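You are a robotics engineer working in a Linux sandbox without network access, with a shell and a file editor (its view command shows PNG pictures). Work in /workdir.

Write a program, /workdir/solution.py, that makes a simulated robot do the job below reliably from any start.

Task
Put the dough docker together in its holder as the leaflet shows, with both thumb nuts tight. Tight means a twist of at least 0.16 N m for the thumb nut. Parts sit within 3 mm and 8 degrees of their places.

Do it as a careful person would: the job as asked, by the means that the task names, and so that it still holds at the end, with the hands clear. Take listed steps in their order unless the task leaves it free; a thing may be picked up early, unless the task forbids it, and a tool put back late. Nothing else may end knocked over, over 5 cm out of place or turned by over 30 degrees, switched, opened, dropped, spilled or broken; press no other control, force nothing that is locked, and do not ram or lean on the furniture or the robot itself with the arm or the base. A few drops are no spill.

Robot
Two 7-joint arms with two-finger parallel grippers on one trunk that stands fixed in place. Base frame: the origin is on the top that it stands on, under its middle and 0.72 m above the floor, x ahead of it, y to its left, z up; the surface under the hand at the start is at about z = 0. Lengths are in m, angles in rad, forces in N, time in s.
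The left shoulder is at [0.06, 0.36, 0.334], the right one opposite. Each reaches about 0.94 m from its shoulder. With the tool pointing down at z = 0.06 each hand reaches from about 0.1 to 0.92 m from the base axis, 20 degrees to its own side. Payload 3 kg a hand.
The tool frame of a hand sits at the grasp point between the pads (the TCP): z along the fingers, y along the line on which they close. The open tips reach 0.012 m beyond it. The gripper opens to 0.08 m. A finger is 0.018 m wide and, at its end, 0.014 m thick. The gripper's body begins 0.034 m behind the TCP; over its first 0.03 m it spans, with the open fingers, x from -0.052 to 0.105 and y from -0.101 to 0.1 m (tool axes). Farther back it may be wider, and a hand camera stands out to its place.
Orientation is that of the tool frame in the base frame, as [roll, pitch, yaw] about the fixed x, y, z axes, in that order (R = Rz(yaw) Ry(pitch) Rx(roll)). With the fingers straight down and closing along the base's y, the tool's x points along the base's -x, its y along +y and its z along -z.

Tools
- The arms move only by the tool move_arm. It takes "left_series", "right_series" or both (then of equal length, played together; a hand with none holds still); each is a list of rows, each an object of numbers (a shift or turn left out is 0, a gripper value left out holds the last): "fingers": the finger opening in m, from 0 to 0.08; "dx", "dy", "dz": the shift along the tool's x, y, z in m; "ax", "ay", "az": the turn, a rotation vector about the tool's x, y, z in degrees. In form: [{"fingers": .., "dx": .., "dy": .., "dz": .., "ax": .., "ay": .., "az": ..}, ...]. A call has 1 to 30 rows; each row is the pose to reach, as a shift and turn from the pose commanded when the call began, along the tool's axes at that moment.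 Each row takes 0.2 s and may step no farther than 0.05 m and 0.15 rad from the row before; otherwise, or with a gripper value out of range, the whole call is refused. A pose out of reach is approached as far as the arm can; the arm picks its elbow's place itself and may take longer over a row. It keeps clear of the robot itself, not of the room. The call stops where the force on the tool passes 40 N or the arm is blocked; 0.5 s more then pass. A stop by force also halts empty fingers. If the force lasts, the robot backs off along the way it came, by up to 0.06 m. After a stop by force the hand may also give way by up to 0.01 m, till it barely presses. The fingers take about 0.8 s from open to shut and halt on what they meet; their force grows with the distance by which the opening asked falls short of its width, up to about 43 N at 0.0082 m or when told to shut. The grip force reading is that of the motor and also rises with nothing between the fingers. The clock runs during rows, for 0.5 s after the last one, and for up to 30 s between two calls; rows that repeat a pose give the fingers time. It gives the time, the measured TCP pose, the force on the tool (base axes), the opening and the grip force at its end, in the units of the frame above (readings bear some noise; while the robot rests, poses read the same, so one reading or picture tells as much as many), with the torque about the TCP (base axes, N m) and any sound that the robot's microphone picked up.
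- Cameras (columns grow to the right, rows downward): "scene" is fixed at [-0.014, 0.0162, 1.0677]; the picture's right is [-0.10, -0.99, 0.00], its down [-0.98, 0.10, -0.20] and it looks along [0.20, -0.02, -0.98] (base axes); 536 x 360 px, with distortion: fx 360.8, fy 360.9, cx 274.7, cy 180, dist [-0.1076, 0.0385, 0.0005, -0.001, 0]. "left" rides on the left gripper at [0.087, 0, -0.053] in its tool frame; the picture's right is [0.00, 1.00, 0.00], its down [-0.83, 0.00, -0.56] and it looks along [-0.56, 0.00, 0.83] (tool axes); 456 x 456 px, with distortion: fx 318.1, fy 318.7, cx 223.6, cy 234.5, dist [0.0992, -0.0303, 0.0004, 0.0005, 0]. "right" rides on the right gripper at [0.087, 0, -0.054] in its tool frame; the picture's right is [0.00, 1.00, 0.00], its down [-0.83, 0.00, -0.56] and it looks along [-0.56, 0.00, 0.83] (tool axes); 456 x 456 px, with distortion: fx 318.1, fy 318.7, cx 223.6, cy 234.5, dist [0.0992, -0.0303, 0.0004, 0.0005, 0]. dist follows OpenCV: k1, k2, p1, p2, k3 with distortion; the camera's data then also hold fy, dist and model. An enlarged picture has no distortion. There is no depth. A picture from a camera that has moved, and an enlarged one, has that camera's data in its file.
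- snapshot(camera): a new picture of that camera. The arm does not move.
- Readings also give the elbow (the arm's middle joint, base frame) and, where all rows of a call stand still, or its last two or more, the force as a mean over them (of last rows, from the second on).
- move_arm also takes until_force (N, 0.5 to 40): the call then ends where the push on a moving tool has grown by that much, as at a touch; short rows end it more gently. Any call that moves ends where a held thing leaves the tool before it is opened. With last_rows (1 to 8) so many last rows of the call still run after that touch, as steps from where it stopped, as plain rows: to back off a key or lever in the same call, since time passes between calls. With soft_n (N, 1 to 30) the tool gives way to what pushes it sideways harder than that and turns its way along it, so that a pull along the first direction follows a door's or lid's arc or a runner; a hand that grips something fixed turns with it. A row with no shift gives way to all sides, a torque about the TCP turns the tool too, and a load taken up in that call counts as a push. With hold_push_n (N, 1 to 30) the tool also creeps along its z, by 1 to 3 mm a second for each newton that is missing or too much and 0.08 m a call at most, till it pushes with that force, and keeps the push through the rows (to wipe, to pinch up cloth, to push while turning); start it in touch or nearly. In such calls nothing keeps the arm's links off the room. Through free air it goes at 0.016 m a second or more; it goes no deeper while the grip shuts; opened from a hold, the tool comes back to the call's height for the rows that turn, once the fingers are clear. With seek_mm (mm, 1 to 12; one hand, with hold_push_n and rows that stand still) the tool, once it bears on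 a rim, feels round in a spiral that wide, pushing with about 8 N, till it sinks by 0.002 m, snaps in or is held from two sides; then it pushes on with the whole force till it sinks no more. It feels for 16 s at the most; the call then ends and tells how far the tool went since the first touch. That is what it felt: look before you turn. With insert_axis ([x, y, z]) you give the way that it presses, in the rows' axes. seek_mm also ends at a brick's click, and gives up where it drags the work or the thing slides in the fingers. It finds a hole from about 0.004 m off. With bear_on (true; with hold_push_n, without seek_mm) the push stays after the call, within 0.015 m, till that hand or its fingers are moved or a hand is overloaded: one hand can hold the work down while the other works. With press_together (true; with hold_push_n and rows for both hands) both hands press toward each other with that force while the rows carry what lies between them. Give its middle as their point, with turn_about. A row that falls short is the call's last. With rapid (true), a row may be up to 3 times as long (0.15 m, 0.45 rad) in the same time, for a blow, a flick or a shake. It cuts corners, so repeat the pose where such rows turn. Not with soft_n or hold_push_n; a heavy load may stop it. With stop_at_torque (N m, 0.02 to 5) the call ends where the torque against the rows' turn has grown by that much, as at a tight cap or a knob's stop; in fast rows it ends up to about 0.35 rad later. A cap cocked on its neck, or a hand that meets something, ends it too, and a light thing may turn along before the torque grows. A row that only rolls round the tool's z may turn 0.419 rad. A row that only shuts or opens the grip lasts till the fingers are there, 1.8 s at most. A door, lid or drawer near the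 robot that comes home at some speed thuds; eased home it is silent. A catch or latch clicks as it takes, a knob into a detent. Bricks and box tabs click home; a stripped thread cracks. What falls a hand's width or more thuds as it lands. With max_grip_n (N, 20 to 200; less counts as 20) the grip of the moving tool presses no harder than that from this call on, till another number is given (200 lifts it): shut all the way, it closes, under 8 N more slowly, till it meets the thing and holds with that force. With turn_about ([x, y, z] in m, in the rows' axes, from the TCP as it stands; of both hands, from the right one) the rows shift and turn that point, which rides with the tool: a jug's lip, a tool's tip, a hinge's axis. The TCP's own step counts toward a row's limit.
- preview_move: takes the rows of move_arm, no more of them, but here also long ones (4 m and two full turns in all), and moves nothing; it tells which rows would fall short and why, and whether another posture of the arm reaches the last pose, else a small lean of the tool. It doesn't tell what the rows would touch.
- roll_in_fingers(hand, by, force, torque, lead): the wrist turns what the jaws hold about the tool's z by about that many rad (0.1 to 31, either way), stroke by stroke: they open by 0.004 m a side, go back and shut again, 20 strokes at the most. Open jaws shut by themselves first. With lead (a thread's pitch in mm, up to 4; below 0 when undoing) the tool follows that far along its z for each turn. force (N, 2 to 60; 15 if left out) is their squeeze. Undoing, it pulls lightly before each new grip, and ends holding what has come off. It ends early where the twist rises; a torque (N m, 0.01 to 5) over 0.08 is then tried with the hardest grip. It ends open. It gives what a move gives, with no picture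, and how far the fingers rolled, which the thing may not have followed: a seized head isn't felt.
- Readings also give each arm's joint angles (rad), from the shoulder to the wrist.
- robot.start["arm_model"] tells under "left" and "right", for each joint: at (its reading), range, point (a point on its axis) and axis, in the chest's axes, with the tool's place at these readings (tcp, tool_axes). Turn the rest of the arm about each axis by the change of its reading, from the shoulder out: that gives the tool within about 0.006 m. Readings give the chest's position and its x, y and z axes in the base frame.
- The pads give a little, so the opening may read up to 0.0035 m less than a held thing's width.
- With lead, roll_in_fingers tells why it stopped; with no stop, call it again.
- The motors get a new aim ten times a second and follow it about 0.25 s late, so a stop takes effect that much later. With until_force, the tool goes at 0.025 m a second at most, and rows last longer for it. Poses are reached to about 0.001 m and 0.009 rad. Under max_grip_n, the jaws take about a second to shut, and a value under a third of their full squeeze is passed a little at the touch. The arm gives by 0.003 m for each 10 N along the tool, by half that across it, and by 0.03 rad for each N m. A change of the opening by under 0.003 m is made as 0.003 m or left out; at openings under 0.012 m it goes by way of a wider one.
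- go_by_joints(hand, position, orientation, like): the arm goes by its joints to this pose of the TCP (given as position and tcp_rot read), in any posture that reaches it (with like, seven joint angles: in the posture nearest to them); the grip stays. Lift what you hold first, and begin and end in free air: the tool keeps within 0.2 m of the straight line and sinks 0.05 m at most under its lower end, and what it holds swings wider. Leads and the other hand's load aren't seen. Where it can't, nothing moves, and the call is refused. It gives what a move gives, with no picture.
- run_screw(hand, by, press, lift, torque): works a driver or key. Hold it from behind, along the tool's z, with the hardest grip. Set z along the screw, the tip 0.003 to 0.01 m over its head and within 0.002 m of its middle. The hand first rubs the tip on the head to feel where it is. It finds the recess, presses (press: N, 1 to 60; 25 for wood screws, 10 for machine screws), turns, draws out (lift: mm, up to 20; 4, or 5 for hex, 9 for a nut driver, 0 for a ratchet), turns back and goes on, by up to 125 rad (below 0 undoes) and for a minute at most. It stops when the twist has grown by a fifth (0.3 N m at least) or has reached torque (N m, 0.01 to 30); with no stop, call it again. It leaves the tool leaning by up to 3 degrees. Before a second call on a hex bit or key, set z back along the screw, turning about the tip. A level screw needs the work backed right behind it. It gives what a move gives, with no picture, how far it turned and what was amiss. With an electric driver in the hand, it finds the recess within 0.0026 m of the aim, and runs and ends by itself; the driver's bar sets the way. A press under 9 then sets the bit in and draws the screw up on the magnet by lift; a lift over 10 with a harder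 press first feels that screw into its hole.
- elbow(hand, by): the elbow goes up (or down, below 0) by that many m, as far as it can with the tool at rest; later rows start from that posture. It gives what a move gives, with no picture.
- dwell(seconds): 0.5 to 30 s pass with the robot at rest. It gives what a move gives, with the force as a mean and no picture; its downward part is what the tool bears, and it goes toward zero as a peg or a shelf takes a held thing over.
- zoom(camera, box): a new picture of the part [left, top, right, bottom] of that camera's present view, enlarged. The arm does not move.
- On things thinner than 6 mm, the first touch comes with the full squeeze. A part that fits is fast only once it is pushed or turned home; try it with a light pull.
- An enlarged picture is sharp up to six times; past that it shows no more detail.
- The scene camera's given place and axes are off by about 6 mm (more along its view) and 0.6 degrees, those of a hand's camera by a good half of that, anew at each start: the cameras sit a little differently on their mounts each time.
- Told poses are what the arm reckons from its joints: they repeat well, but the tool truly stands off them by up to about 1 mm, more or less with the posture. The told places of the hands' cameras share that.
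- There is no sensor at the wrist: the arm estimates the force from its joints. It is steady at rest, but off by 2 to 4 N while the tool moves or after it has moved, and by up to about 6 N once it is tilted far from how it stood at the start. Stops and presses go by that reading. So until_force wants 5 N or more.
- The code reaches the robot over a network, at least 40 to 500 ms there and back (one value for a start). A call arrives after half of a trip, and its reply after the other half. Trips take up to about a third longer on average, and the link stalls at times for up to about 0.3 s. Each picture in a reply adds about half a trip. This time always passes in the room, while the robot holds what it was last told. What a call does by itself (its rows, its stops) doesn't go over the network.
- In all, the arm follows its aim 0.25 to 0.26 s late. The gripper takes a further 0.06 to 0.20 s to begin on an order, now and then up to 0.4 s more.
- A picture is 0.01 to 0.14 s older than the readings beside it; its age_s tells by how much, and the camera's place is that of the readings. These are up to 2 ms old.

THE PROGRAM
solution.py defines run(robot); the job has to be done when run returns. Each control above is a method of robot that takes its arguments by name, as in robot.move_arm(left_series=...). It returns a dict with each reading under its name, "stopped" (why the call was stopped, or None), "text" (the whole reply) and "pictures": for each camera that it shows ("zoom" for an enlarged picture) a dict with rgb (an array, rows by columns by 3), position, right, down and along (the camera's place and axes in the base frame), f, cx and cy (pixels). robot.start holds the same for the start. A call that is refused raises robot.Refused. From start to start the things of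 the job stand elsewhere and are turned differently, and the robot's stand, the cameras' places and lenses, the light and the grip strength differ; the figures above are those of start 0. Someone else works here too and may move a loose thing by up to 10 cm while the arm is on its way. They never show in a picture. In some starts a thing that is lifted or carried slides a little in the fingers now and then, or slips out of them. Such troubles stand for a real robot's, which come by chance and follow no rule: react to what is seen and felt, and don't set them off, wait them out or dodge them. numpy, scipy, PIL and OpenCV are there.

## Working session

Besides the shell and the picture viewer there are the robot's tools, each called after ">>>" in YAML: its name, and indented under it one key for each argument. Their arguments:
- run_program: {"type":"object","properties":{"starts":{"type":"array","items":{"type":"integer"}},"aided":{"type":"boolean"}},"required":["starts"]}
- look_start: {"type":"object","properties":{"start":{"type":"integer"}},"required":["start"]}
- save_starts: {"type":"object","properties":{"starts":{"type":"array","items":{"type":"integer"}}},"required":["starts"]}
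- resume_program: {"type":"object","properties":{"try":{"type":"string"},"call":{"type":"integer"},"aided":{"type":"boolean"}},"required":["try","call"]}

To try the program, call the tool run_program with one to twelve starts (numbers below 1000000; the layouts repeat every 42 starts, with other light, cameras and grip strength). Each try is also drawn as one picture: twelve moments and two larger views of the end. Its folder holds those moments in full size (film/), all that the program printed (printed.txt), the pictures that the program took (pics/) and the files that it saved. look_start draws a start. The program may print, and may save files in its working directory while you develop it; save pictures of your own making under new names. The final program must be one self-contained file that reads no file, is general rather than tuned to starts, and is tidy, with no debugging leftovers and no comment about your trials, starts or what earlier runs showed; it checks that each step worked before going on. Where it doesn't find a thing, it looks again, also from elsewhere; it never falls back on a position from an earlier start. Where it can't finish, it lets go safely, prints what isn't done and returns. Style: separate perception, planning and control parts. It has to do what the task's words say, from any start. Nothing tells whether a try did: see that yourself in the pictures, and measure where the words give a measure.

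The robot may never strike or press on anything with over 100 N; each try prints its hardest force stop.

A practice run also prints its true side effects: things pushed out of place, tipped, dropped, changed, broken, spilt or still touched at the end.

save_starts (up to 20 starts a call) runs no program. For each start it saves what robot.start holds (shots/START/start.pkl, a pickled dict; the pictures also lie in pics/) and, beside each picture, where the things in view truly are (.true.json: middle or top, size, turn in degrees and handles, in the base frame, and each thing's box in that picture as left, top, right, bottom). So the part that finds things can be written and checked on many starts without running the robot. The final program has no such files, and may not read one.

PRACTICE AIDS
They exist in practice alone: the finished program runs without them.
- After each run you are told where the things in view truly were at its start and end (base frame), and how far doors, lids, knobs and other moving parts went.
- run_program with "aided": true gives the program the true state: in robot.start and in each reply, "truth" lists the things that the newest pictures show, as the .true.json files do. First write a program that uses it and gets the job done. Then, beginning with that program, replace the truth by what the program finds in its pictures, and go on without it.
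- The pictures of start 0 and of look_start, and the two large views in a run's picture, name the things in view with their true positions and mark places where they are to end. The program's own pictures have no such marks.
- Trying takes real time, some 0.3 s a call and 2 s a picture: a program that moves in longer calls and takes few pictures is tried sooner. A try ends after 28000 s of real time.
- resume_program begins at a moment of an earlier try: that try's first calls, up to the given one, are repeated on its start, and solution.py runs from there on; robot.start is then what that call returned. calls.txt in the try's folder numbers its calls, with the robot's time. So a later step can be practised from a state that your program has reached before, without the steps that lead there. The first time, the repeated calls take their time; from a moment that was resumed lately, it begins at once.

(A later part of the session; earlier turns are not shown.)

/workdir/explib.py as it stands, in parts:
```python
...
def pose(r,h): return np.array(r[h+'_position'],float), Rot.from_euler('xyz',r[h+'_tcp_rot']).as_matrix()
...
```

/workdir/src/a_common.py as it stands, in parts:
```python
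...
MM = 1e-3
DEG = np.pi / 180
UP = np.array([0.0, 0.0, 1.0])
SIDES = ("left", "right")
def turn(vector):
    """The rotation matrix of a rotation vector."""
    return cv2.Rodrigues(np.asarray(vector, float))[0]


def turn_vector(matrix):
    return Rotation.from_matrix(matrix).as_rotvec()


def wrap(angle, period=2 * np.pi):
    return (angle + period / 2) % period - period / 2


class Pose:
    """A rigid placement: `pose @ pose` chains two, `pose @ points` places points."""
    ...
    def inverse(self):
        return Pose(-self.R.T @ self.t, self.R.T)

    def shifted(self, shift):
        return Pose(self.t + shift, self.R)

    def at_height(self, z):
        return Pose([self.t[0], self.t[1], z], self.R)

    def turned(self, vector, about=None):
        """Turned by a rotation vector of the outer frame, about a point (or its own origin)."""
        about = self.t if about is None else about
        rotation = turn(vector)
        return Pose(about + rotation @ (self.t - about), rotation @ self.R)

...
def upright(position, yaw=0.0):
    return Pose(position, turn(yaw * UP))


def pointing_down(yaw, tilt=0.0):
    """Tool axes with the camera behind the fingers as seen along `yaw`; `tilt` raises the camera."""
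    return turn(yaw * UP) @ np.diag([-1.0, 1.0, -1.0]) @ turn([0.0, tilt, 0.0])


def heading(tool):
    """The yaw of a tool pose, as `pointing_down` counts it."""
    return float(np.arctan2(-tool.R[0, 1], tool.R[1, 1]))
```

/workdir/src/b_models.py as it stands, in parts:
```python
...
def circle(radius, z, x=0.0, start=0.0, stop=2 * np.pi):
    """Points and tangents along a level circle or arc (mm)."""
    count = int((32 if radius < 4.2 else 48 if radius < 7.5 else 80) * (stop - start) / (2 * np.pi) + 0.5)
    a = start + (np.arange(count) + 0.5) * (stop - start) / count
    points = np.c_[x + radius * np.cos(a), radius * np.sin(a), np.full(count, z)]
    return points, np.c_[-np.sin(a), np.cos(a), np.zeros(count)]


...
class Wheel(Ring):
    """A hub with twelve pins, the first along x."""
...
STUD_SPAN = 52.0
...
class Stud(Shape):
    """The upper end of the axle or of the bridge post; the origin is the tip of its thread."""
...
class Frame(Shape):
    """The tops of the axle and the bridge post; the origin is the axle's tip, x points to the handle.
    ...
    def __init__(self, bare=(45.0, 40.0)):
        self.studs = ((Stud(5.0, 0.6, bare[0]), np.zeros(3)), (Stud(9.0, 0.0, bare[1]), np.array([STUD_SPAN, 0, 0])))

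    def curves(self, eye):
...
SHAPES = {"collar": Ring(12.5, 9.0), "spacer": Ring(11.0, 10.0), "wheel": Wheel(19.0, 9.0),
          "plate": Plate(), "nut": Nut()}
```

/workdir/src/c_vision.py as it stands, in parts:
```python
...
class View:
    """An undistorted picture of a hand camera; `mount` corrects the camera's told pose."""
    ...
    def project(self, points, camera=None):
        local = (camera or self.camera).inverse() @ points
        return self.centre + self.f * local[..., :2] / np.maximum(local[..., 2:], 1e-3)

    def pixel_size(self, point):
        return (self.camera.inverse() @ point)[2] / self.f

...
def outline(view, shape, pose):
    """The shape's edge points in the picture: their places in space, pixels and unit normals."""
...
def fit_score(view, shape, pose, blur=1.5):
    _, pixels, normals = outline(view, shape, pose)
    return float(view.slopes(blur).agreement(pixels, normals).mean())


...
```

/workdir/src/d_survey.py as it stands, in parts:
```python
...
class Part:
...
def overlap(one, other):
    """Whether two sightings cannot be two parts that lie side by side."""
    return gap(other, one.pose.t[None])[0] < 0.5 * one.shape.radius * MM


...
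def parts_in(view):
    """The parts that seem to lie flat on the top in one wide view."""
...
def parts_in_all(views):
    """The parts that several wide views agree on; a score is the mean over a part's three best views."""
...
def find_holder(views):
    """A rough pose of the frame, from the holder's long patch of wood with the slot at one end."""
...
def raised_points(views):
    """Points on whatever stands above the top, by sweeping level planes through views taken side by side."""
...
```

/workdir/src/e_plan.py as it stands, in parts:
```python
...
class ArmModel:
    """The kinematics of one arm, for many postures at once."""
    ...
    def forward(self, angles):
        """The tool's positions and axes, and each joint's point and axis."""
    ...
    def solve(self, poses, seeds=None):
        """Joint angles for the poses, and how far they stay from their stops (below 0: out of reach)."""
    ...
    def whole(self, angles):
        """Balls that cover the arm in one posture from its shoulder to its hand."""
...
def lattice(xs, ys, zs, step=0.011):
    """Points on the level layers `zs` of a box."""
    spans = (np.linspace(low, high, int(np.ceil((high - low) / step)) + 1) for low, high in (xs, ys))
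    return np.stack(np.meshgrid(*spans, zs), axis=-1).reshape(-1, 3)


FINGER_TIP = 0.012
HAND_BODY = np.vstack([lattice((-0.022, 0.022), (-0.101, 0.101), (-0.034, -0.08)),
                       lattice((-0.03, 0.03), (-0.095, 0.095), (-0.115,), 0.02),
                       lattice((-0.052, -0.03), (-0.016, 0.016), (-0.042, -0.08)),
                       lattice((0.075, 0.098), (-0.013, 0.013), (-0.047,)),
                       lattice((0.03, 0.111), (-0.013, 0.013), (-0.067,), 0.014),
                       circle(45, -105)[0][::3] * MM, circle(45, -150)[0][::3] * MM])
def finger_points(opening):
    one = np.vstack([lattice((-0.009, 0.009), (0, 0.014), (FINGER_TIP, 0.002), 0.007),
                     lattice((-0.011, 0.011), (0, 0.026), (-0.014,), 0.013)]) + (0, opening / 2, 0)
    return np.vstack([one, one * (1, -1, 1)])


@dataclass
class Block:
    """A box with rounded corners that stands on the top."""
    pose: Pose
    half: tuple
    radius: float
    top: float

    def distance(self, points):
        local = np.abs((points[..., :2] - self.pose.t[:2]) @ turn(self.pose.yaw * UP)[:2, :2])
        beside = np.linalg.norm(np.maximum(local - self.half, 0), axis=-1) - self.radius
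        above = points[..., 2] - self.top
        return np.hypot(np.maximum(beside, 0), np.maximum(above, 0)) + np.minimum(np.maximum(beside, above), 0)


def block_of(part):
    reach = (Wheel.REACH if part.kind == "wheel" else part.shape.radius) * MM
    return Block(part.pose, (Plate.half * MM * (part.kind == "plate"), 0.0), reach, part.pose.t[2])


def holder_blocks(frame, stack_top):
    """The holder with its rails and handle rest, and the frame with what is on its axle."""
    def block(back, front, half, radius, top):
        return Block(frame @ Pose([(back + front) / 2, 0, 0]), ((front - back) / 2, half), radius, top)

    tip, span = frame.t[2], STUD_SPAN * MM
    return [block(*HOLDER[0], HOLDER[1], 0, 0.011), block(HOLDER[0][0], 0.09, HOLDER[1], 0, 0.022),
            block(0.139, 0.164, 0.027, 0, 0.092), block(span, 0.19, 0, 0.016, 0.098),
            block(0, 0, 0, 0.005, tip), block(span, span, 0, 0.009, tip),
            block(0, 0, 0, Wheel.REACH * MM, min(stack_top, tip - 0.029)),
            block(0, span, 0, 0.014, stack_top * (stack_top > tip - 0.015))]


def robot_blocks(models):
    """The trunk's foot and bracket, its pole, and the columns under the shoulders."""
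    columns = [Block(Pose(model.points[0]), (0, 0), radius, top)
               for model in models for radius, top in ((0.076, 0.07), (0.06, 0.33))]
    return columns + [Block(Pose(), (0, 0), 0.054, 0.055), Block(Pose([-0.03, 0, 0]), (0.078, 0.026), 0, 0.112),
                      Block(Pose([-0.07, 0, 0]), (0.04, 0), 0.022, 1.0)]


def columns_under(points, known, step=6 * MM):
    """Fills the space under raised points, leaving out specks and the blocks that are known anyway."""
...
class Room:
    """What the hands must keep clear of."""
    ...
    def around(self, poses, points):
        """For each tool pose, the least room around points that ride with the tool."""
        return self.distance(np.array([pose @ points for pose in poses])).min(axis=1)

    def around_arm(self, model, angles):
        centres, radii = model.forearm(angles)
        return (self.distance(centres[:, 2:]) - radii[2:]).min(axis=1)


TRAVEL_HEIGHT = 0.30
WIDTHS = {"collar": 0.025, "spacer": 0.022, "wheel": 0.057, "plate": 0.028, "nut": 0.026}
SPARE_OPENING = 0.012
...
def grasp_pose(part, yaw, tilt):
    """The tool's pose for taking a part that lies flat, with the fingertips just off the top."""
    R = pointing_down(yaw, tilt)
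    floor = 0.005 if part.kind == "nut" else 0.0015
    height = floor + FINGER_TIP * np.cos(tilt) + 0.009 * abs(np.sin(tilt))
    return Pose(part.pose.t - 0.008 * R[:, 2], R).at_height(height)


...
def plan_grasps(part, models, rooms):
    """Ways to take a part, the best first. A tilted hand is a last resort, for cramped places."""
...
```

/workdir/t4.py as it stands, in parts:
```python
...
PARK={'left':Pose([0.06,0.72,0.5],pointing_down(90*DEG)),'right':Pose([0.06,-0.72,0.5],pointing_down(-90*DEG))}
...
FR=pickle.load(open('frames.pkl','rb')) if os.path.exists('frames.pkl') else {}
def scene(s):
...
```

```bash
cd /workdir && cat > t5.py <<'EOF'
from t4 import *
for s in (12,33,34): FR[s]=np.array([0.28,-0.03])
bad=0; n=0; tl=0; t0=time.time()
for s in range(42):
    st,T,models,parts,frame=scene(s)
    A=frame.t
    # jars
    pts=[]
    for dx,h in ((0.0,0.09),(0.075,0.09),(0.145,0.126)):
        g=lattice((A[0]+dx-0.024,A[0]+dx+0.024),(A[1]+0.326,A[1]+0.374),np.arange(0,h,0.006),0.006); pts.append(g)
    leaf=[t for t in T if 'docker leaflet' in t['name']]
    if leaf:
        L=upright(leaf[0]['centre'][:2]+[0],(leaf[0]['yaw']+90)*DEG)
        for z in np.arange(0,0.24,0.006): pts.append(L@lattice((-0.089+z*0.62,-0.08+z*0.62),(-0.21,0.21),(z,),0.006))
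    tree=cKDTree(np.vstack(pts))
    park={h:models[h].solve([PARK[h]]) for h in SIDES}
    if s==0: print(park)
    for p in parts:
        top=dict(nut=0.17,plate=0.144,collar=0.135,spacer=0.08,wheel=0.06)[p.kind]
        blocks=robot_blocks(models.values())+holder_blocks(frame,top)+[block_of(o) for o in parts if o is not p]
        rooms={h:Room(blocks,tree,models[o].whole(park[o][0][0])) for h,o in (SIDES,SIDES[::-1])}
        G=plan_grasps(p,models,rooms); n+=1
        if not G: print(s,p.kind,np.round(p.pose.t[:2],3),'A',A[:2],'NONE'); bad+=1; continue
        g=G[0]; tl+=g.tilt!=0
        if g.cost>0.9:
            r=rooms[g.side]; lo,m=models[g.side].solve([g.pose],g.angles)
            print(s,p.kind,np.round(p.pose.t[:2],3),'A',np.round(A[:2],2),g.side,'yaw %.0f tilt %.0f cost %.2f'%(heading(g.pose)/DEG,g.tilt/DEG,g.cost),'fing %.0f body %.0f arm %.0f marg %.2f'%(1e3*r.around([g.pose],finger_points(WIDTHS[p.kind]+SPARE_OPENING))[0],1e3*r.around([g.pose],HAND_BODY)[0],1e3*r.around_arm(models[g.side],lo)[0],m[0]))
print(n,bad,tl,(time.time()-t0)/n)
EOF
python3 t5.py
```

```text
{'left': (array([[-1.57011005e+00, -6.15042336e-01,  3.46968251e-04,
         2.22531915e+00,  9.78787473e-05,  1.53127686e+00,
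         5.17900599e-04]]), array([0.81155085])), 'right': (array([[-1.57125762e+00, -6.14778497e-01, -1.53636798e-04,
         2.22511763e+00, -1.00781005e-04,  1.53128530e+00,
        -1.96573637e-04]]), array([0.81175237]))}
0 collar [0.154 0.058] A [0.23 0.02] right yaw 120 tilt 0 cost 1.46 fing 7 body 5 arm 29 marg 0.46
0 wheel [0.136 0.244] A [0.23 0.02] right yaw 134 tilt -10 cost 1.23 fing 32 body 18 arm 41 marg 0.91
0 spacer [0.372 0.076] A [0.23 0.02] NONE
0 spacer [0.094 0.059] A [0.23 0.02] right yaw -0 tilt 15 cost 1.06 fing 35 body 20 arm 43 marg 0.48
0 spacer [ 0.227 -0.338] A [0.23 0.02] left yaw 15 tilt 30 cost 1.07 fing 81 body 49 arm 39 marg 0.69
0 wheel [0.243 0.29 ] A [0.23 0.02] right yaw 83 tilt -20 cost 1.27 fing 33 body 18 arm 29 marg 0.67
0 collar [ 0.134 -0.079] A [0.23 0.02] left yaw 15 tilt 15 cost 0.99 fing 50 body 27 arm 39 marg 0.53
1 collar [0.221 0.101] A [0.28 0.07] NONE
1 wheel [0.142 0.252] A [0.28 0.07] right yaw 88 tilt -20 cost 1.22 fing 26 body 23 arm 30 marg 0.54
1 wheel [0.245 0.188] A [0.28 0.07] right yaw 60 tilt 15 cost 1.04 fing 29 body 34 arm 33 marg 1.00
1 spacer [0.317 0.009] A [0.28 0.07] right yaw 90 tilt -20 cost 2.28 fing 12 body 7 arm 50 marg 0.36
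1 spacer [ 0.445 -0.017] A [0.28 0.07] right yaw 90 tilt 0 cost 1.02 fing 29 body 8 arm 50 marg 0.74
1 wheel [0.248 0.33 ] A [0.28 0.07] right yaw 95 tilt -20 cost 1.48 fing 46 body 16 arm 20 marg 0.80
2 wheel [0.249 0.173] A [0.28 0.07] right yaw 71 tilt 15 cost 1.15 fing 17 body 33 arm 31 marg 1.03
2 spacer [ 0.182 -0.22 ] A [0.28 0.07] left yaw -0 tilt 15 cost 0.98 fing 75 body 42 arm 50 marg 1.02
2 collar [0.486 0.009] A [0.28 0.07] right yaw 105 tilt -20 cost 1.39 fing 17 body 16 arm 50 marg 0.83
3 wheel [0.108 0.035] A [0.23 0.02] right yaw -151 tilt 0 cost 1.35 fing 36 body 6 arm 50 marg 0.37
3 wheel [0.065 0.2  ] A [0.23 0.02] right yaw 108 tilt -20 cost 1.26 fing 54 body 23 arm 13 marg 0.46
3 spacer [ 0.213 -0.046] A [0.23 0.02] left yaw 105 tilt -20 cost 3.56 fing 9 body 4 arm 40 marg 0.45
3 collar [0.174 0.128] A [0.23 0.02] right yaw 60 tilt 15 cost 1.04 fing 22 body 26 arm 29 marg 0.88
3 nut [ 0.123 -0.09 ] A [0.23 0.02] left yaw 15 tilt 15 cost 0.99 fing 55 body 33 arm 33 marg 0.55
4 wheel [0.454 0.053] A [ 0.28 -0.03] left yaw -78 tilt -20 cost 1.12 fing 18 body 22 arm 49 marg 0.56
4 wheel [0.354 0.247] A [ 0.28 -0.03] right yaw 102 tilt -20 cost 1.68 fing 26 body 12 arm 35 marg 0.81
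4 nut [ 0.323 -0.105] A [ 0.28 -0.03] left yaw 90 tilt -20 cost 1.24 fing 26 body 22 arm 34 marg 0.39
5 wheel [0.204 0.264] A [0.28 0.07] right yaw -0 tilt 15 cost 0.98 fing 31 body 29 arm 32 marg 0.92
5 spacer [ 0.265 -0.013] A [0.28 0.07] right yaw 45 tilt 0 cost 1.03 fing 8 body 7 arm 41 marg 0.38
5 wheel [0.258 0.163] A [0.28 0.07] right yaw -120 tilt -20 cost 1.19 fing 21 body 21 arm 28 marg 0.62
6 wheel [0.179 0.306] A [0.28 0.07] right yaw 140 tilt -20 cost 1.56 fing 21 body 15 arm 25 marg 0.89
6 wheel [0.175 0.212] A [0.28 0.07] right yaw 59 tilt -20 cost 1.42 fing 44 body 20 arm 6 marg 0.51
6 spacer [0.287 0.182] A [0.28 0.07] right yaw -105 tilt -20 cost 1.11 fing 27 body 31 arm 50 marg 0.41
7 spacer [ 0.062 -0.181] A [ 0.28 -0.03] left yaw 30 tilt 30 cost 1.22 fing 7 body 19 arm 50 marg 0.76
7 spacer [ 0.064 -0.086] A [ 0.28 -0.03] left yaw -30 tilt 30 cost 1.32 fing 7 body 19 arm 38 marg 0.75
7 collar [0.515 0.016] A [ 0.28 -0.03] left yaw -0 tilt 0 cost 1.16 fing 18 body 6 arm 33 marg 0.94
7 plate [ 0.35  -0.157] A [ 0.28 -0.03] right yaw 3 tilt 0 cost 0.98 fing 22 body 9 arm 50 marg 0.24
7 nut [ 0.074 -0.133] A [ 0.28 -0.03] left yaw -15 tilt 30 cost 1.17 fing 5 body 39 arm 50 marg 0.84
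8 wheel [0.162 0.232] A [ 0.28 -0.03] right yaw -10 tilt 15 cost 0.99 fing 31 body 30 arm 50 marg 0.83
8 wheel [ 0.139 -0.09 ] A [ 0.28 -0.03] left yaw -14 tilt 15 cost 0.99 fing 32 body 31 arm 50 marg 0.64
9 wheel [0.104 0.207] A [0.23 0.02] right yaw 146 tilt -10 cost 1.12 fing 33 body 31 arm 28 marg 0.87
9 spacer [ 0.085 -0.127] A [0.23 0.02] left yaw -0 tilt 30 cost 1.06 fing 38 body 25 arm 50 marg 0.76
9 wheel [0.24  0.116] A [0.23 0.02] left yaw -63 tilt 0 cost 1.05 fing 20 body 18 arm 50 marg 0.09
9 spacer [ 0.331 -0.051] A [0.23 0.02] left yaw 105 tilt -20 cost 1.24 fing 13 body 19 arm 45 marg 0.40
9 nut [ 0.211 -0.06 ] A [0.23 0.02] left yaw -60 tilt 30 cost 1.47 fing 11 body 14 arm 50 marg 0.90
10 spacer [ 0.305 -0.09 ] A [ 0.28 -0.03] left yaw 105 tilt -20 cost 2.87 fing 3 body 4 arm 36 marg 0.40
10 wheel [0.148 0.236] A [ 0.28 -0.03] right yaw -97 tilt 15 cost 1.08 fing 39 body 25 arm 50 marg 0.46
10 spacer [ 0.124 -0.102] A [ 0.28 -0.03] left yaw -0 tilt 15 cost 0.98 fing 34 body 34 arm 42 marg 0.63
10 spacer [ 0.199 -0.291] A [ 0.28 -0.03] left yaw -0 tilt 30 cost 1.06 fing 59 body 29 arm 35 marg 0.79
10 nut [ 0.066 -0.124] A [ 0.28 -0.03] left yaw -15 tilt 30 cost 1.07 fing 25 body 27 arm 50 marg 0.81
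11 wheel [0.234 0.238] A [ 0.28 -0.03] right yaw 62 tilt -20 cost 1.07 fing 34 body 27 arm 50 marg 0.56
11 collar [ 0.167 -0.225] A [ 0.28 -0.03] left yaw 15 tilt 15 cost 0.99 fing 70 body 35 arm 50 marg 0.77
11 plate [ 0.288 -0.123] A [ 0.28 -0.03] NONE
11 nut [0.269 0.029] A [ 0.28 -0.03] NONE
12 collar [ 0.385 -0.05 ] A [ 0.28 -0.03] NONE
12 spacer [ 0.291 -0.109] A [ 0.28 -0.03] left yaw 105 tilt -20 cost 1.25 fing 15 body 18 arm 46 marg 0.40
12 wheel [0.335 0.276] A [ 0.28 -0.03] NONE
12 spacer [ 0.155 -0.245] A [ 0.28 -0.03] left yaw -105 tilt -10 cost 1.06 fing 54 body 28 arm 50 marg 0.83
12 wheel [0.235 0.315] A [ 0.28 -0.03] NONE
12 collar [ 0.239 -0.013] A [ 0.28 -0.03] NONE
12 plate [ 0.43  -0.106] A [ 0.28 -0.03] NONE
12 nut [ 0.294 -0.041] A [ 0.28 -0.03] NONE
13 wheel [0.274 0.176] A [0.28 0.07] right yaw -125 tilt -20 cost 1.14 fing 31 body 27 arm 32 marg 0.67
14 spacer [ 0.241 -0.271] A [ 0.28 -0.03] left yaw -0 tilt 15 cost 0.98 fing 16 body 27 arm 45 marg 0.88
14 nut [ 0.255 -0.339] A [ 0.28 -0.03] left yaw -105 tilt -20 cost 1.11 fing 23 body 28 arm 35 marg 0.82
15 wheel [ 0.173 -0.263] A [ 0.28 -0.13] left yaw -107 tilt -10 cost 1.08 fing 30 body 29 arm 48 marg 0.88
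15 spacer [ 0.393 -0.071] A [ 0.28 -0.13] left yaw -90 tilt -20 cost 1.78 fing 10 body 10 arm 46 marg 0.56
15 spacer [ 0.433 -0.223] A [ 0.28 -0.13] right yaw 60 tilt 0 cost 1.45 fing 23 body 4 arm 50 marg 0.36
15 plate [ 0.367 -0.251] A [ 0.28 -0.13] left yaw -3 tilt 15 cost 2.51 fing 32 body 3 arm 31 marg 0.78
15 nut [ 0.27  -0.245] A [ 0.28 -0.13] left yaw -60 tilt 15 cost 1.04 fing 24 body 25 arm 41 marg 0.86
16 wheel [ 0.084 -0.06 ] A [ 0.23 -0.08] right yaw 10 tilt 15 cost 2.12 fing 13 body 8 arm 48 marg 0.21
16 wheel [0.085 0.17 ] A [ 0.23 -0.08] right yaw -37 tilt 15 cost 1.02 fing 63 body 30 arm 40 marg 0.40
16 spacer [ 0.191 -0.331] A [ 0.23 -0.08] left yaw 45 tilt 30 cost 1.21 fing 35 body 20 arm 19 marg 0.54
16 collar [ 0.312 -0.141] A [ 0.23 -0.08] left yaw 90 tilt -20 cost 1.63 fing 12 body 13 arm 34 marg 0.39
16 nut [ 0.077 -0.181] A [ 0.23 -0.08] left yaw 15 tilt 30 cost 1.34 fing 47 body 17 arm 24 marg 0.85
16 nut [ 0.271 -0.2  ] A [ 0.23 -0.08] left yaw -45 tilt 15 cost 1.07 fing 25 body 21 arm 42 marg 0.97
17 spacer [0.282 0.173] A [0.28 0.07] left yaw -60 tilt 0 cost 1.11 fing 16 body 23 arm 50 marg 0.06
17 wheel [0.065 0.165] A [0.28 0.07] right yaw -22 tilt 15 cost 1.02 fing 56 body 22 arm 34 marg 0.60
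17 plate [ 0.362 -0.031] A [0.28 0.07] NONE
17 nut [0.087 0.001] A [0.28 0.07] right yaw 180 tilt -20 cost 2.20 fing 21 body 7 arm 50 marg 0.36
18 wheel [0.294 0.182] A [0.28 0.07] left yaw -61 tilt 0 cost 1.03 fing 29 body 29 arm 50 marg 0.07
18 spacer [ 0.096 -0.014] A [0.28 0.07] right yaw 180 tilt -20 cost 1.44 fing 32 body 16 arm 50 marg 0.33
18 plate [ 0.234 -0.256] A [0.28 0.07] left yaw -46 tilt 15 cost 1.28 fing 64 body 27 arm 24 marg 0.86
19 wheel [0.227 0.289] A [0.28 0.07] right yaw 32 tilt 15 cost 1.01 fing 41 body 29 arm 50 marg 0.80
19 spacer [ 0.41 -0.01] A [0.28 0.07] right yaw 105 tilt 0 cost 1.15 fing 17 body 7 arm 50 marg 0.67
19 spacer [ 0.063 -0.078] A [0.28 0.07] left yaw -15 tilt 30 cost 1.07 fing 23 body 25 arm 40 marg 0.66
19 wheel [0.304 0.188] A [0.28 0.07] left yaw -78 tilt 0 cost 0.96 fing 42 body 38 arm 50 marg 0.08
19 wheel [ 0.249 -0.012] A [0.28 0.07] right yaw 31 tilt 0 cost 0.92 fing 3 body 13 arm 44 marg 0.36
20 spacer [ 0.014 -0.189] A [ 0.23 -0.08] left yaw 30 tilt 30 cost 2.32 fing 61 body 9 arm 26 marg 0.71
20 spacer [ 0.234 -0.352] A [ 0.23 -0.08] left yaw 30 tilt 30 cost 1.09 fing 17 body 24 arm 38 marg 0.70
20 spacer [ 0.28  -0.348] A [ 0.23 -0.08] left yaw 15 tilt 15 cost 0.99 fing 26 body 44 arm 35 marg 0.65
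20 collar [ 0.161 -0.216] A [ 0.23 -0.08] left yaw 30 tilt 15 cost 1.01 fing 26 body 27 arm 31 marg 0.54
20 plate [ 0.339 -0.173] A [ 0.23 -0.08] NONE
20 nut [ 0.221 -0.214] A [ 0.23 -0.08] left yaw -30 tilt 15 cost 1.02 fing 15 body 24 arm 41 marg 0.99
21 spacer [ 0.28  -0.051] A [0.23 0.02] left yaw 90 tilt -20 cost 1.46 fing 22 body 18 arm 38 marg 0.39
21 wheel [0.191 0.089] A [0.23 0.02] right yaw 89 tilt 15 cost 1.60 fing 19 body 20 arm 26 marg 0.76
21 wheel [0.011 0.195] A [0.23 0.02] right yaw 140 tilt -20 cost 2.31 fing 41 body 8 arm -4 marg 0.64
21 plate [ 0.064 -0.211] A [0.23 0.02] NONE
22 wheel [0.175 0.236] A [ 0.28 -0.03] right yaw 106 tilt -20 cost 1.13 fing 44 body 23 arm 50 marg 0.60
22 spacer [ 0.185 -0.274] A [ 0.28 -0.03] left yaw -0 tilt 15 cost 1.17 fing 33 body 19 arm 24 marg 0.91
22 collar [ 0.252 -0.109] A [ 0.28 -0.03] left yaw 105 tilt 0 cost 1.32 fing 19 body 7 arm 22 marg 0.40
22 nut [ 0.449 -0.101] A [ 0.28 -0.03] right yaw 90 tilt -20 cost 1.62 fing 22 body 12 arm 50 marg 0.55
23 spacer [0.148 0.218] A [ 0.28 -0.03] right yaw -15 tilt 15 cost 0.99 fing 61 body 36 arm 50 marg 0.76
23 spacer [ 0.43  -0.115] A [ 0.28 -0.03] right yaw 120 tilt -20 cost 1.15 fing 22 body 22 arm 50 marg 0.55
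24 wheel [0.157 0.196] A [ 0.28 -0.03] right yaw -6 tilt 15 cost 0.98 fing 48 body 35 arm 50 marg 0.93
24 spacer [0.413 0.039] A [ 0.28 -0.03] left yaw -75 tilt -20 cost 1.79 fing 12 body 10 arm 50 marg 0.40
24 nut [ 0.271 -0.114] A [ 0.28 -0.03] left yaw 105 tilt -20 cost 1.19 fing 18 body 20 arm 43 marg 0.41
25 spacer [0.086 0.003] A [0.28 0.07] right yaw 180 tilt -20 cost 2.32 fing 23 body 6 arm 50 marg 0.36
25 wheel [0.361 0.331] A [0.28 0.07] right yaw 73 tilt 0 cost 1.01 fing 34 body 8 arm 50 marg 0.63
25 collar [ 0.209 -0.216] A [0.28 0.07] left yaw -0 tilt 15 cost 0.98 fing 37 body 27 arm 50 marg 1.02
26 spacer [ 0.457 -0.101] A [ 0.28 -0.03] right yaw 105 tilt -20 cost 1.92 fing 3 body 15 arm 50 marg 0.60
26 spacer [ 0.414 -0.112] A [ 0.28 -0.03] right yaw 75 tilt -20 cost 1.62 fing 3 body 23 arm 50 marg 0.37
26 plate [ 0.192 -0.249] A [ 0.28 -0.03] left yaw -11 tilt 15 cost 0.99 fing 40 body 27 arm 38 marg 0.95
27 wheel [0.136 0.216] A [ 0.28 -0.03] right yaw -33 tilt 15 cost 1.05 fing 30 body 22 arm 50 marg 0.46
27 spacer [ 0.18  -0.251] A [ 0.28 -0.03] left yaw -0 tilt 15 cost 1.02 fing 57 body 32 arm 42 marg 0.97
28 wheel [0.171 0.25 ] A [ 0.28 -0.03] right yaw -8 tilt 15 cost 1.00 fing 48 body 23 arm 50 marg 0.85
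28 nut [0.256 0.046] A [ 0.28 -0.03] right yaw -105 tilt -20 cost 1.44 fing 19 body 15 arm 26 marg 0.40
29 collar [ 0.189 -0.229] A [0.28 0.07] left yaw -0 tilt 15 cost 0.98 fing 72 body 36 arm 50 marg 1.01
29 wheel [0.279 0.21 ] A [0.28 0.07] right yaw 57 tilt 15 cost 1.04 fing 25 body 48 arm 44 marg 0.93
29 wheel [0.454 0.332] A [0.28 0.07] left yaw 79 tilt -20 cost 1.09 fing 33 body 27 arm 46 marg 0.46
30 spacer [ 0.281 -0.123] A [ 0.28 -0.03] right yaw 45 tilt 0 cost 0.90 fing 17 body 14 arm 49 marg 0.15
30 spacer [0.157 0.204] A [ 0.28 -0.03] right yaw -0 tilt 15 cost 0.98 fing 51 body 26 arm 50 marg 1.00
30 wheel [ 0.087 -0.118] A [ 0.28 -0.03] left yaw -14 tilt 30 cost 1.07 fing 35 body 27 arm 50 marg 0.80
30 plate [ 0.436 -0.104] A [ 0.28 -0.03] NONE
30 nut [ 0.295 -0.331] A [ 0.28 -0.03] left yaw -0 tilt 15 cost 0.98 fing 45 body 39 arm 46 marg 0.66
31 spacer [ 0.197 -0.239] A [ 0.28 -0.03] left yaw -0 tilt 15 cost 0.98 fing 24 body 27 arm 50 marg 0.98
31 wheel [0.256 0.239] A [ 0.28 -0.03] right yaw 48 tilt -20 cost 1.14 fing 27 body 20 arm 50 marg 0.63
31 wheel [0.122 0.205] A [ 0.28 -0.03] right yaw -37 tilt 15 cost 1.02 fing 58 body 26 arm 50 marg 0.40
31 nut [ 0.145 -0.166] A [ 0.28 -0.03] left yaw 15 tilt 0 cost 0.90 fing 39 body 41 arm 27 marg 0.40
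32 collar [ 0.241 -0.209] A [ 0.28 -0.13] left yaw 30 tilt 0 cost 1.17 fing 8 body 10 arm 29 marg 0.39
32 spacer [ 0.234 -0.068] A [ 0.28 -0.13] right yaw 90 tilt 30 cost 1.27 fing 13 body 19 arm 50 marg 0.50
32 spacer [ 0.291 -0.048] A [ 0.28 -0.13] left yaw -60 tilt 0 cost 0.98 fing 13 body 8 arm 40 marg 0.59
32 wheel [ 0.36  -0.061] A [ 0.28 -0.13] left yaw -102 tilt -20 cost 1.30 fing 10 body 17 arm 50 marg 0.59
33 collar [ 0.265 -0.364] A [ 0.28 -0.03] left yaw 30 tilt 30 cost 1.09 fing 82 body 46 arm 50 marg 0.63
33 spacer [ 0.408 -0.109] A [ 0.28 -0.03] right yaw 105 tilt 0 cost 0.97 fing 23 body 9 arm 50 marg 0.46
33 plate [ 0.275 -0.121] A [ 0.28 -0.03] NONE
33 nut [ 0.181 -0.202] A [ 0.28 -0.03] left yaw -105 tilt 0 cost 0.91 fing 24 body 35 arm 50 marg 0.95
34 spacer [ 0.152 -0.287] A [ 0.28 -0.03] left yaw -135 tilt -20 cost 1.93 fing 31 body 9 arm 46 marg 0.89
34 spacer [ 0.363 -0.106] A [ 0.28 -0.03] right yaw 90 tilt 0 cost 1.02 fing 18 body 8 arm 36 marg 0.36
35 collar [ 0.144 -0.096] A [ 0.28 -0.03] left yaw -0 tilt 0 cost 0.95 fing 17 body 38 arm 9 marg 0.57
35 spacer [ 0.065 -0.18 ] A [ 0.28 -0.03] left yaw 30 tilt 30 cost 1.09 fing 70 body 33 arm 50 marg 0.77
35 plate [0.465 0.067] A [ 0.28 -0.03] right yaw 134 tilt 30 cost 1.72 fing 27 body 12 arm 50 marg 0.99
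36 spacer [ 0.182 -0.243] A [ 0.28 -0.03] left yaw -0 tilt 15 cost 0.98 fing 12 body 33 arm 49 marg 0.98
36 collar [0.524 0.001] A [ 0.28 -0.03] left yaw -15 tilt 0 cost 1.16 fing 17 body 6 arm 35 marg 1.00
36 nut [ 0.125 -0.181] A [ 0.28 -0.03] left yaw 15 tilt 15 cost 0.99 fing 33 body 36 arm 50 marg 0.78
37 collar [ 0.268 -0.348] A [ 0.28 -0.03] left yaw 15 tilt 15 cost 1.03 fing 96 body 53 arm 26 marg 0.67
37 spacer [ 0.364 -0.084] A [ 0.28 -0.03] right yaw 90 tilt -20 cost 2.51 fing 5 body 6 arm 50 marg 0.31
37 spacer [ 0.17  -0.233] A [ 0.28 -0.03] left yaw 15 tilt 15 cost 0.99 fing 39 body 29 arm 50 marg 0.76
37 wheel [0.178 0.206] A [ 0.28 -0.03] right yaw 7 tilt 15 cost 0.99 fing 66 body 34 arm 50 marg 1.05
38 spacer [ 0.296 -0.385] A [ 0.28 -0.03] left yaw 30 tilt 15 cost 1.01 fing 72 body 52 arm 36 marg 0.47
38 nut [ 0.311 -0.092] A [ 0.28 -0.03] left yaw 105 tilt -20 cost 2.27 fing 5 body 7 arm 29 marg 0.40
38 nut [ 0.223 -0.228] A [ 0.28 -0.03] left yaw -0 tilt 15 cost 0.98 fing 81 body 54 arm 50 marg 1.00
39 spacer [ 0.158 -0.195] A [ 0.28 -0.03] left yaw 15 tilt 15 cost 0.99 fing 43 body 36 arm 50 marg 0.80
40 collar [0.441 0.013] A [0.28 0.07] NONE
40 wheel [0.242 0.177] A [0.28 0.07] right yaw -106 tilt -10 cost 1.17 fing 24 body 35 arm 23 marg 0.47
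40 spacer [0.457 0.15 ] A [0.28 0.07] left yaw -105 tilt -20 cost 1.13 fing 23 body 23 arm 50 marg 0.54
41 collar [ 0.247 -0.008] A [0.28 0.07] right yaw 30 tilt 0 cost 0.92 fing 6 body 9 arm 42 marg 0.37
41 wheel [0.144 0.245] A [0.28 0.07] right yaw 133 tilt -10 cost 1.12 fing 25 body 23 arm 29 marg 0.91
41 wheel [0.367 0.148] A [0.28 0.07] left yaw -80 tilt 0 cost 1.05 fing 18 body 8 arm 32 marg 0.29
41 nut [0.225 0.194] A [0.28 0.07] right yaw -135 tilt -20 cost 1.24 fing 32 body 21 arm 27 marg 0.86
653 16 115 0.22617124963500415
```

```bash
cd /workdir && python3 - <<'EOF'
s=open('src/e_plan.py').read()
a=s.index('@dataclass\nclass Grasp')
s=s[:a]+'''@dataclass
class Reach:
    """A tool pose near the top, with the posture in which the arm comes to rest above it."""
    side: str
    pose: Pose
    angles: np.ndarray
    cost: float


def backed_off(pose, height):
    """The pose drawn back along the fingers until it is at this height."""
    return pose.shifted(pose.R[:, 2] * (height - pose.t[2]) / pose.R[2, 2])


def shortfall(have, want):
    return np.maximum(0, 1 - have / want) ** 2


def rate_reaches(side, model, room, poses, opening):
    """The poses that the arm can come down to with room to spare, each with a cost."""
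    fingers = room.around(poses, finger_points(opening))
    body = np.min([room.around([backed_off(pose, pose.t[2] + rise) for pose in poses], HAND_BODY)
                   for rise in (0, 0.15, 0.26)], axis=0)
    free = np.flatnonzero((fingers > 1 * MM) & (body > 3 * MM))
    if not len(free):
        return []
    poses = [poses[i] for i in free]
    low, low_margin = model.solve(poses)
    high, high_margin = model.solve([backed_off(pose, TRAVEL_HEIGHT) for pose in poses], low)
    margin = np.minimum(low_margin, high_margin)
    arm = np.minimum(room.around_arm(model, low), room.around_arm(model, high))
    costs = (shortfall(fingers[free], 0.008) + 2 * shortfall(body[free], 0.025) + 2 * shortfall(arm, 0.03)
             + 1.5 * shortfall(margin, 0.35) + 0.06 * np.abs([heading(pose) for pose in poses]))
    return [Reach(side, pose, angles, cost) for pose, angles, cost, ok
            in zip(poses, high, costs, (margin > 0.04) & (arm > 0)) if ok]


def tips_at(point, yaw, tilt, height):
    """The tool pose whose fingertips are over a point, with their lowest edge at this height."""
    R = pointing_down(yaw, tilt)
    edge = R @ (0.004 * np.clip(-tilt / (25 * DEG), -1, 1), 0, 0.008)
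    return Pose(point + edge * (-1, -1, 0) + 0.008 * max(0, -tilt / (25 * DEG)) * R[:, 0], R).at_height(
        height + FINGER_TIP * np.cos(tilt) + 0.009 * abs(np.sin(tilt)))


def grasp_pose(part, yaw, tilt):
    return tips_at(part.pose.t, yaw, tilt, 0.005 if part.kind == "nut" else 0.0015)


def grasp_yaws(part):
    """A wheel is taken by two pins on each side, and the plate across its width."""
    if part.kind == "wheel":
        return part.pose.yaw + (np.arange(12) + 0.5) * Wheel.PITCH
    if part.kind == "plate":
        return part.pose.yaw + np.arange(2) * np.pi
    return np.arange(24) * np.pi / 12


def plan_grasps(part, models, rooms):
    """Ways to take a part. The hand is tilted only where an upright one is cramped."""
    grasps = []
    for tilts, extra in (((0,), 0.0), ((14,), 0.35), ((-25, -18, -10, 30), 0.9)):
        if not any(grasp.cost < extra for grasp in grasps):
            poses = [grasp_pose(part, yaw, tilt * DEG) for yaw in grasp_yaws(part) for tilt in tilts]
            for side in rooms:
                for grasp in rate_reaches(side, models[side], rooms[side], poses, WIDTHS[part.kind] + SPARE_OPENING):
                    grasp.cost += extra + 0.4 * abs(tilt_of(grasp.pose))
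                    grasps.append(grasp)
    return grasps


def rim_of(part):
    """Points round a part that lies flat."""
    block = block_of(part)
    ends = [circle(block.radius / MM, 0, x / MM)[0][::4] for x in np.linspace(-1, 1, 5) * block.half[0]]
    return part.pose @ (np.vstack(ends) * MM - 4 * MM * UP)


def plan_slides(part, models, rooms):
    """Ways to slide a part out into the open under the closed fingertips: (reach, shift) pairs."""
    room = next(iter(rooms.values()))
    shifts = [length * np.array([np.cos(a), np.sin(a), 0]) for a in np.arange(16) * np.pi / 8 for length in (0.04, 0.07)]
    passing = np.array([room.distance(rim_of(part) + np.linspace(0.25, 1, 4)[:, None, None] * shift).min() for shift in shifts])
    openness = room.distance(np.array([part.pose.t + shift for shift in shifts]) + 0.05 * UP)
    poses = [tips_at(part.pose.t, yaw, tilt * DEG, part.pose.t[2])
             for yaw in np.arange(24) * np.pi / 12 for tilt in (0, -14, -28, 25)]
    reaches = [reach for side in rooms for reach in rate_reaches(side, models[side], rooms[side], poses, 0.0)]
    slides = []
    for reach in sorted(reaches, key=lambda reach: reach.cost + abs(tilt_of(reach.pose)))[:6]:
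        for shift, least, gain in zip(shifts, passing, openness):
            way = [reach.pose.shifted(share * shift) for share in (0.3, 0.6, 1)]
            if rooms[reach.side].around(way, HAND_BODY).min() > 3 * MM and models[reach.side].solve(way, reach.angles)[1].min() > 0.04:
                slides.append((reach.cost + abs(tilt_of(reach.pose)) + shortfall(least, 0.004) - 30 * gain, reach, shift))
    return [slide[1:] for slide in sorted(slides, key=lambda slide: slide[0])]


def plan_rest(kind, side, model, room, tool):
    """An open place on the top where a hand can put down what it holds, its axes kept as they are."""
    spots = lattice((0.15, 0.55), (-0.36, 0.36), (0.005,), 0.02)
    reach = {"wheel": 0.029, "plate": 0.04}.get(kind, 0.013)
    costs = (2 * shortfall(room.distance(spots) - reach, 0.04) + 3 * shortfall(room.distance(spots + 0.05 * UP), 0.12)
             + 0.3 * np.linalg.norm(spots[:, :2] - tool.t[:2], axis=1))
    best = np.argsort(costs)[:60]
    rests = [(costs[i] + rest.cost, rest) for i in best[room.distance(spots[best]) > reach + 0.008]
             for rest in rate_reaches(side, model, room, [Pose(spots[i] + 0.01 * UP, tool.R)], WIDTHS[kind] + SPARE_OPENING)]
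    return min(rests, key=lambda rest: rest[0])[1] if rests else None


def deepest_over_studs(tool, frame):
    """The lowest height of the tool at which the hand's body still clears the tips of both studs."""
    body = tool @ HAND_BODY
    tips = frame @ np.array([[0, 0, 0], [STUD_SPAN * MM, 0, 0]])
    over = np.linalg.norm(body[:, None, :2] - tips[:, :2], axis=2).min(axis=1) < 0.014
    return frame.t[2] + 0.006 - np.min(body[over, 2] - tool.t[2], initial=0.034)
'''
s=s.replace("TRAVEL_HEIGHT = 0.30","TRAVEL_HEIGHT = 0.28")
s=s.replace('''    R = pointing_down(yaw, tilt)
    edge = R @ (0.004 * np.clip(-tilt / (25 * DEG), -1, 1), 0, 0.008)
    return Pose(point + edge * (-1, -1, 0) + 0.008 * max(0, -tilt / (25 * DEG)) * R[:, 0], R).at_height(
        height + FINGER_TIP * np.cos(tilt) + 0.009 * abs(np.sin(tilt)))
''','''    R = pointing_down(yaw, tilt)
    on_pad = np.array([0.008 * min(0, np.sin(tilt)), 0, 0.008])
    return Pose(point - R @ on_pad, R).at_height(height + FINGER_TIP * np.cos(tilt) + 0.009 * abs(np.sin(tilt)))
''')
open('src/e_plan.py','w').write(s)

s=open('src/a_common.py').read()
s+='''

def tilt_of(tool):
    """The tilt of a tool pose, as `pointing_down` counts it."""
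    return float(np.arctan2(tool.R[2, 0], -tool.R[2, 2]))
'''
open('src/a_common.py','w').write(s)

s=open('src/b_models.py').read()
s=s.replace('''        self.studs = ((Stud(5.0, 0.6, bare[0]), np.zeros(3)), (Stud(9.0, 0.0, bare[1]), np.array([STUD_SPAN, 0, 0])))
''','''        both = ((Stud(5.0, 0.6, bare[0]), np.zeros(3)), (Stud(9.0, 0.0, bare[1]), np.array([STUD_SPAN, 0, 0])))
        self.studs = [(stud, at) for stud, at in both if stud.bare > 0]
''')
open('src/b_models.py','w').write(s)

s=open('src/c_vision.py').read()
s+='''

def calibrate(views, frames):
    """The mount of a camera and the frame's pose, from single fits of the frame in several views."""
    marks = np.array([[x, 0, z] for x in (0, STUD_SPAN) for z in (0, -Stud.LENGTH)]) * MM
    seen = [view.project(frame @ marks) for view, frame in zip(views, frames)]

    def poses(x):
        return Pose(x[:3], turn(x[3:6])), frames[0].turned(x[9:]).shifted(x[6:9])

    def misses(x):
        mount, frame = poses(x)
        off = [(view.project(frame @ marks, view.told @ mount) - pixels).ravel() * view.pixel_size(frame.t) / (0.2 * MM)
               for view, pixels in zip(views, seen)]
        return np.concatenate(off + [x[:3] / (4 * MM), x[3:6] / (0.4 * DEG)])

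    solved = least_squares(misses, np.zeros(12), loss="soft_l1", x_scale=1e-3)
    return *poses(solved.x), 0.2 * MM * float(np.median(np.abs(solved.fun[:-6])))
'''
open('src/c_vision.py','w').write(s)
EOF
cat > src/f_control.py <<'EOF'


# ======================================================================================
# Control: one arm with its gripper and camera
# ======================================================================================

class GaveUp(Exception):
    """A step could not be done; the text says what is the matter."""


class Hand:
    OPEN = 0.08
    SOFT_GRIP, HARD_GRIP = 20, 42

    def __init__(self, robot, side):
        self.robot, self.side = robot, side
        self.model = ArmModel(robot.start, side)
        self.lens = robot.start["pictures"][side]
        self.mount = Pose()
        self.read(robot.start)
        self.camera = self.pose.inverse() @ View(self.lens, Pose()).told
        outward = 1 if side == "left" else -1
        shoulder = self.model.points[0] * (1, 1, 0)
        self.ready = Pose(shoulder + (0.36, 0, 0.42), pointing_down(0))
        self.parking = Pose(shoulder + (0.16, 0.34 * outward, 0.48), pointing_down(65 * DEG * outward))

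    def read(self, reply):
        def reading(name):
            return np.array(reply[f"{self.side}_{name}"], float)

        self.pose = Pose(reading("position"), Rotation.from_euler("xyz", reading("tcp_rot")).as_matrix())
        self.angles, self.width = reading("joint angles"), float(reading("grip_width"))
        self.moment = float(reading("moment")[2])
        self.stopped = reply.get("stopped")

    def is_at(self, pose, near=3 * MM, aligned=2 * DEG):
        return (np.linalg.norm(pose.t - self.pose.t) < near
                and np.linalg.norm(turn_vector(pose.R @ self.pose.R.T)) < aligned)

    def play(self, rows, **options):
        rows = [{key: float(value) for key, value in row.items()} for row in rows]
        self.read(self.robot.move_arm(**{f"{self.side}_series": rows}, **options))

    def move(self, *poses, opening=None, step=0.045, **options):
        """Goes through the poses along straight lines. Returns whether it came to the last."""
        start, rows = self.pose.inverse(), []
        for here, there in zip((self.pose, *poses), poses):
            swing = turn_vector(there.R @ here.R.T)
            count = int(max(np.linalg.norm(there.t - here.t) / step, np.linalg.norm(swing) / 0.14)) + 1
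            for share in np.arange(1, count + 1) / count:
                row = start @ here.turned(share * swing).shifted(share * (there.t - here.t))
                rows.append(dict(zip(("dx", "dy", "dz", "ax", "ay", "az"), np.r_[row.t, turn_vector(row.R) / DEG])))
        self.play([row if opening is None else {**row, "fingers": opening} for row in rows[:30]], **options)
        if len(rows) > 30 and not self.stopped:
            return self.move(poses[-1], opening=opening, step=step, **options)
        return not self.stopped and self.is_at(poses[-1])

    def feel(self, *poses, force=8):
        """Like `move`, but slowly, and ends at a touch."""
        return self.move(*poses, step=0.005, until_force=force)

    def rise(self, height, opening=None):
        """Draws back along the fingers to at least this height."""
        if self.pose.t[2] < height - 5 * MM:
            self.move(backed_off(self.pose, height), opening=opening)

    def swing(self, pose, like=None):
        like = self.model.solve([pose])[0][0] if like is None else like
        try:
            self.read(self.robot.go_by_joints(hand=self.side, position=pose.t.tolist(), like=like.tolist(),
                                              orientation=Rotation.from_matrix(pose.R).as_euler("xyz").tolist()))
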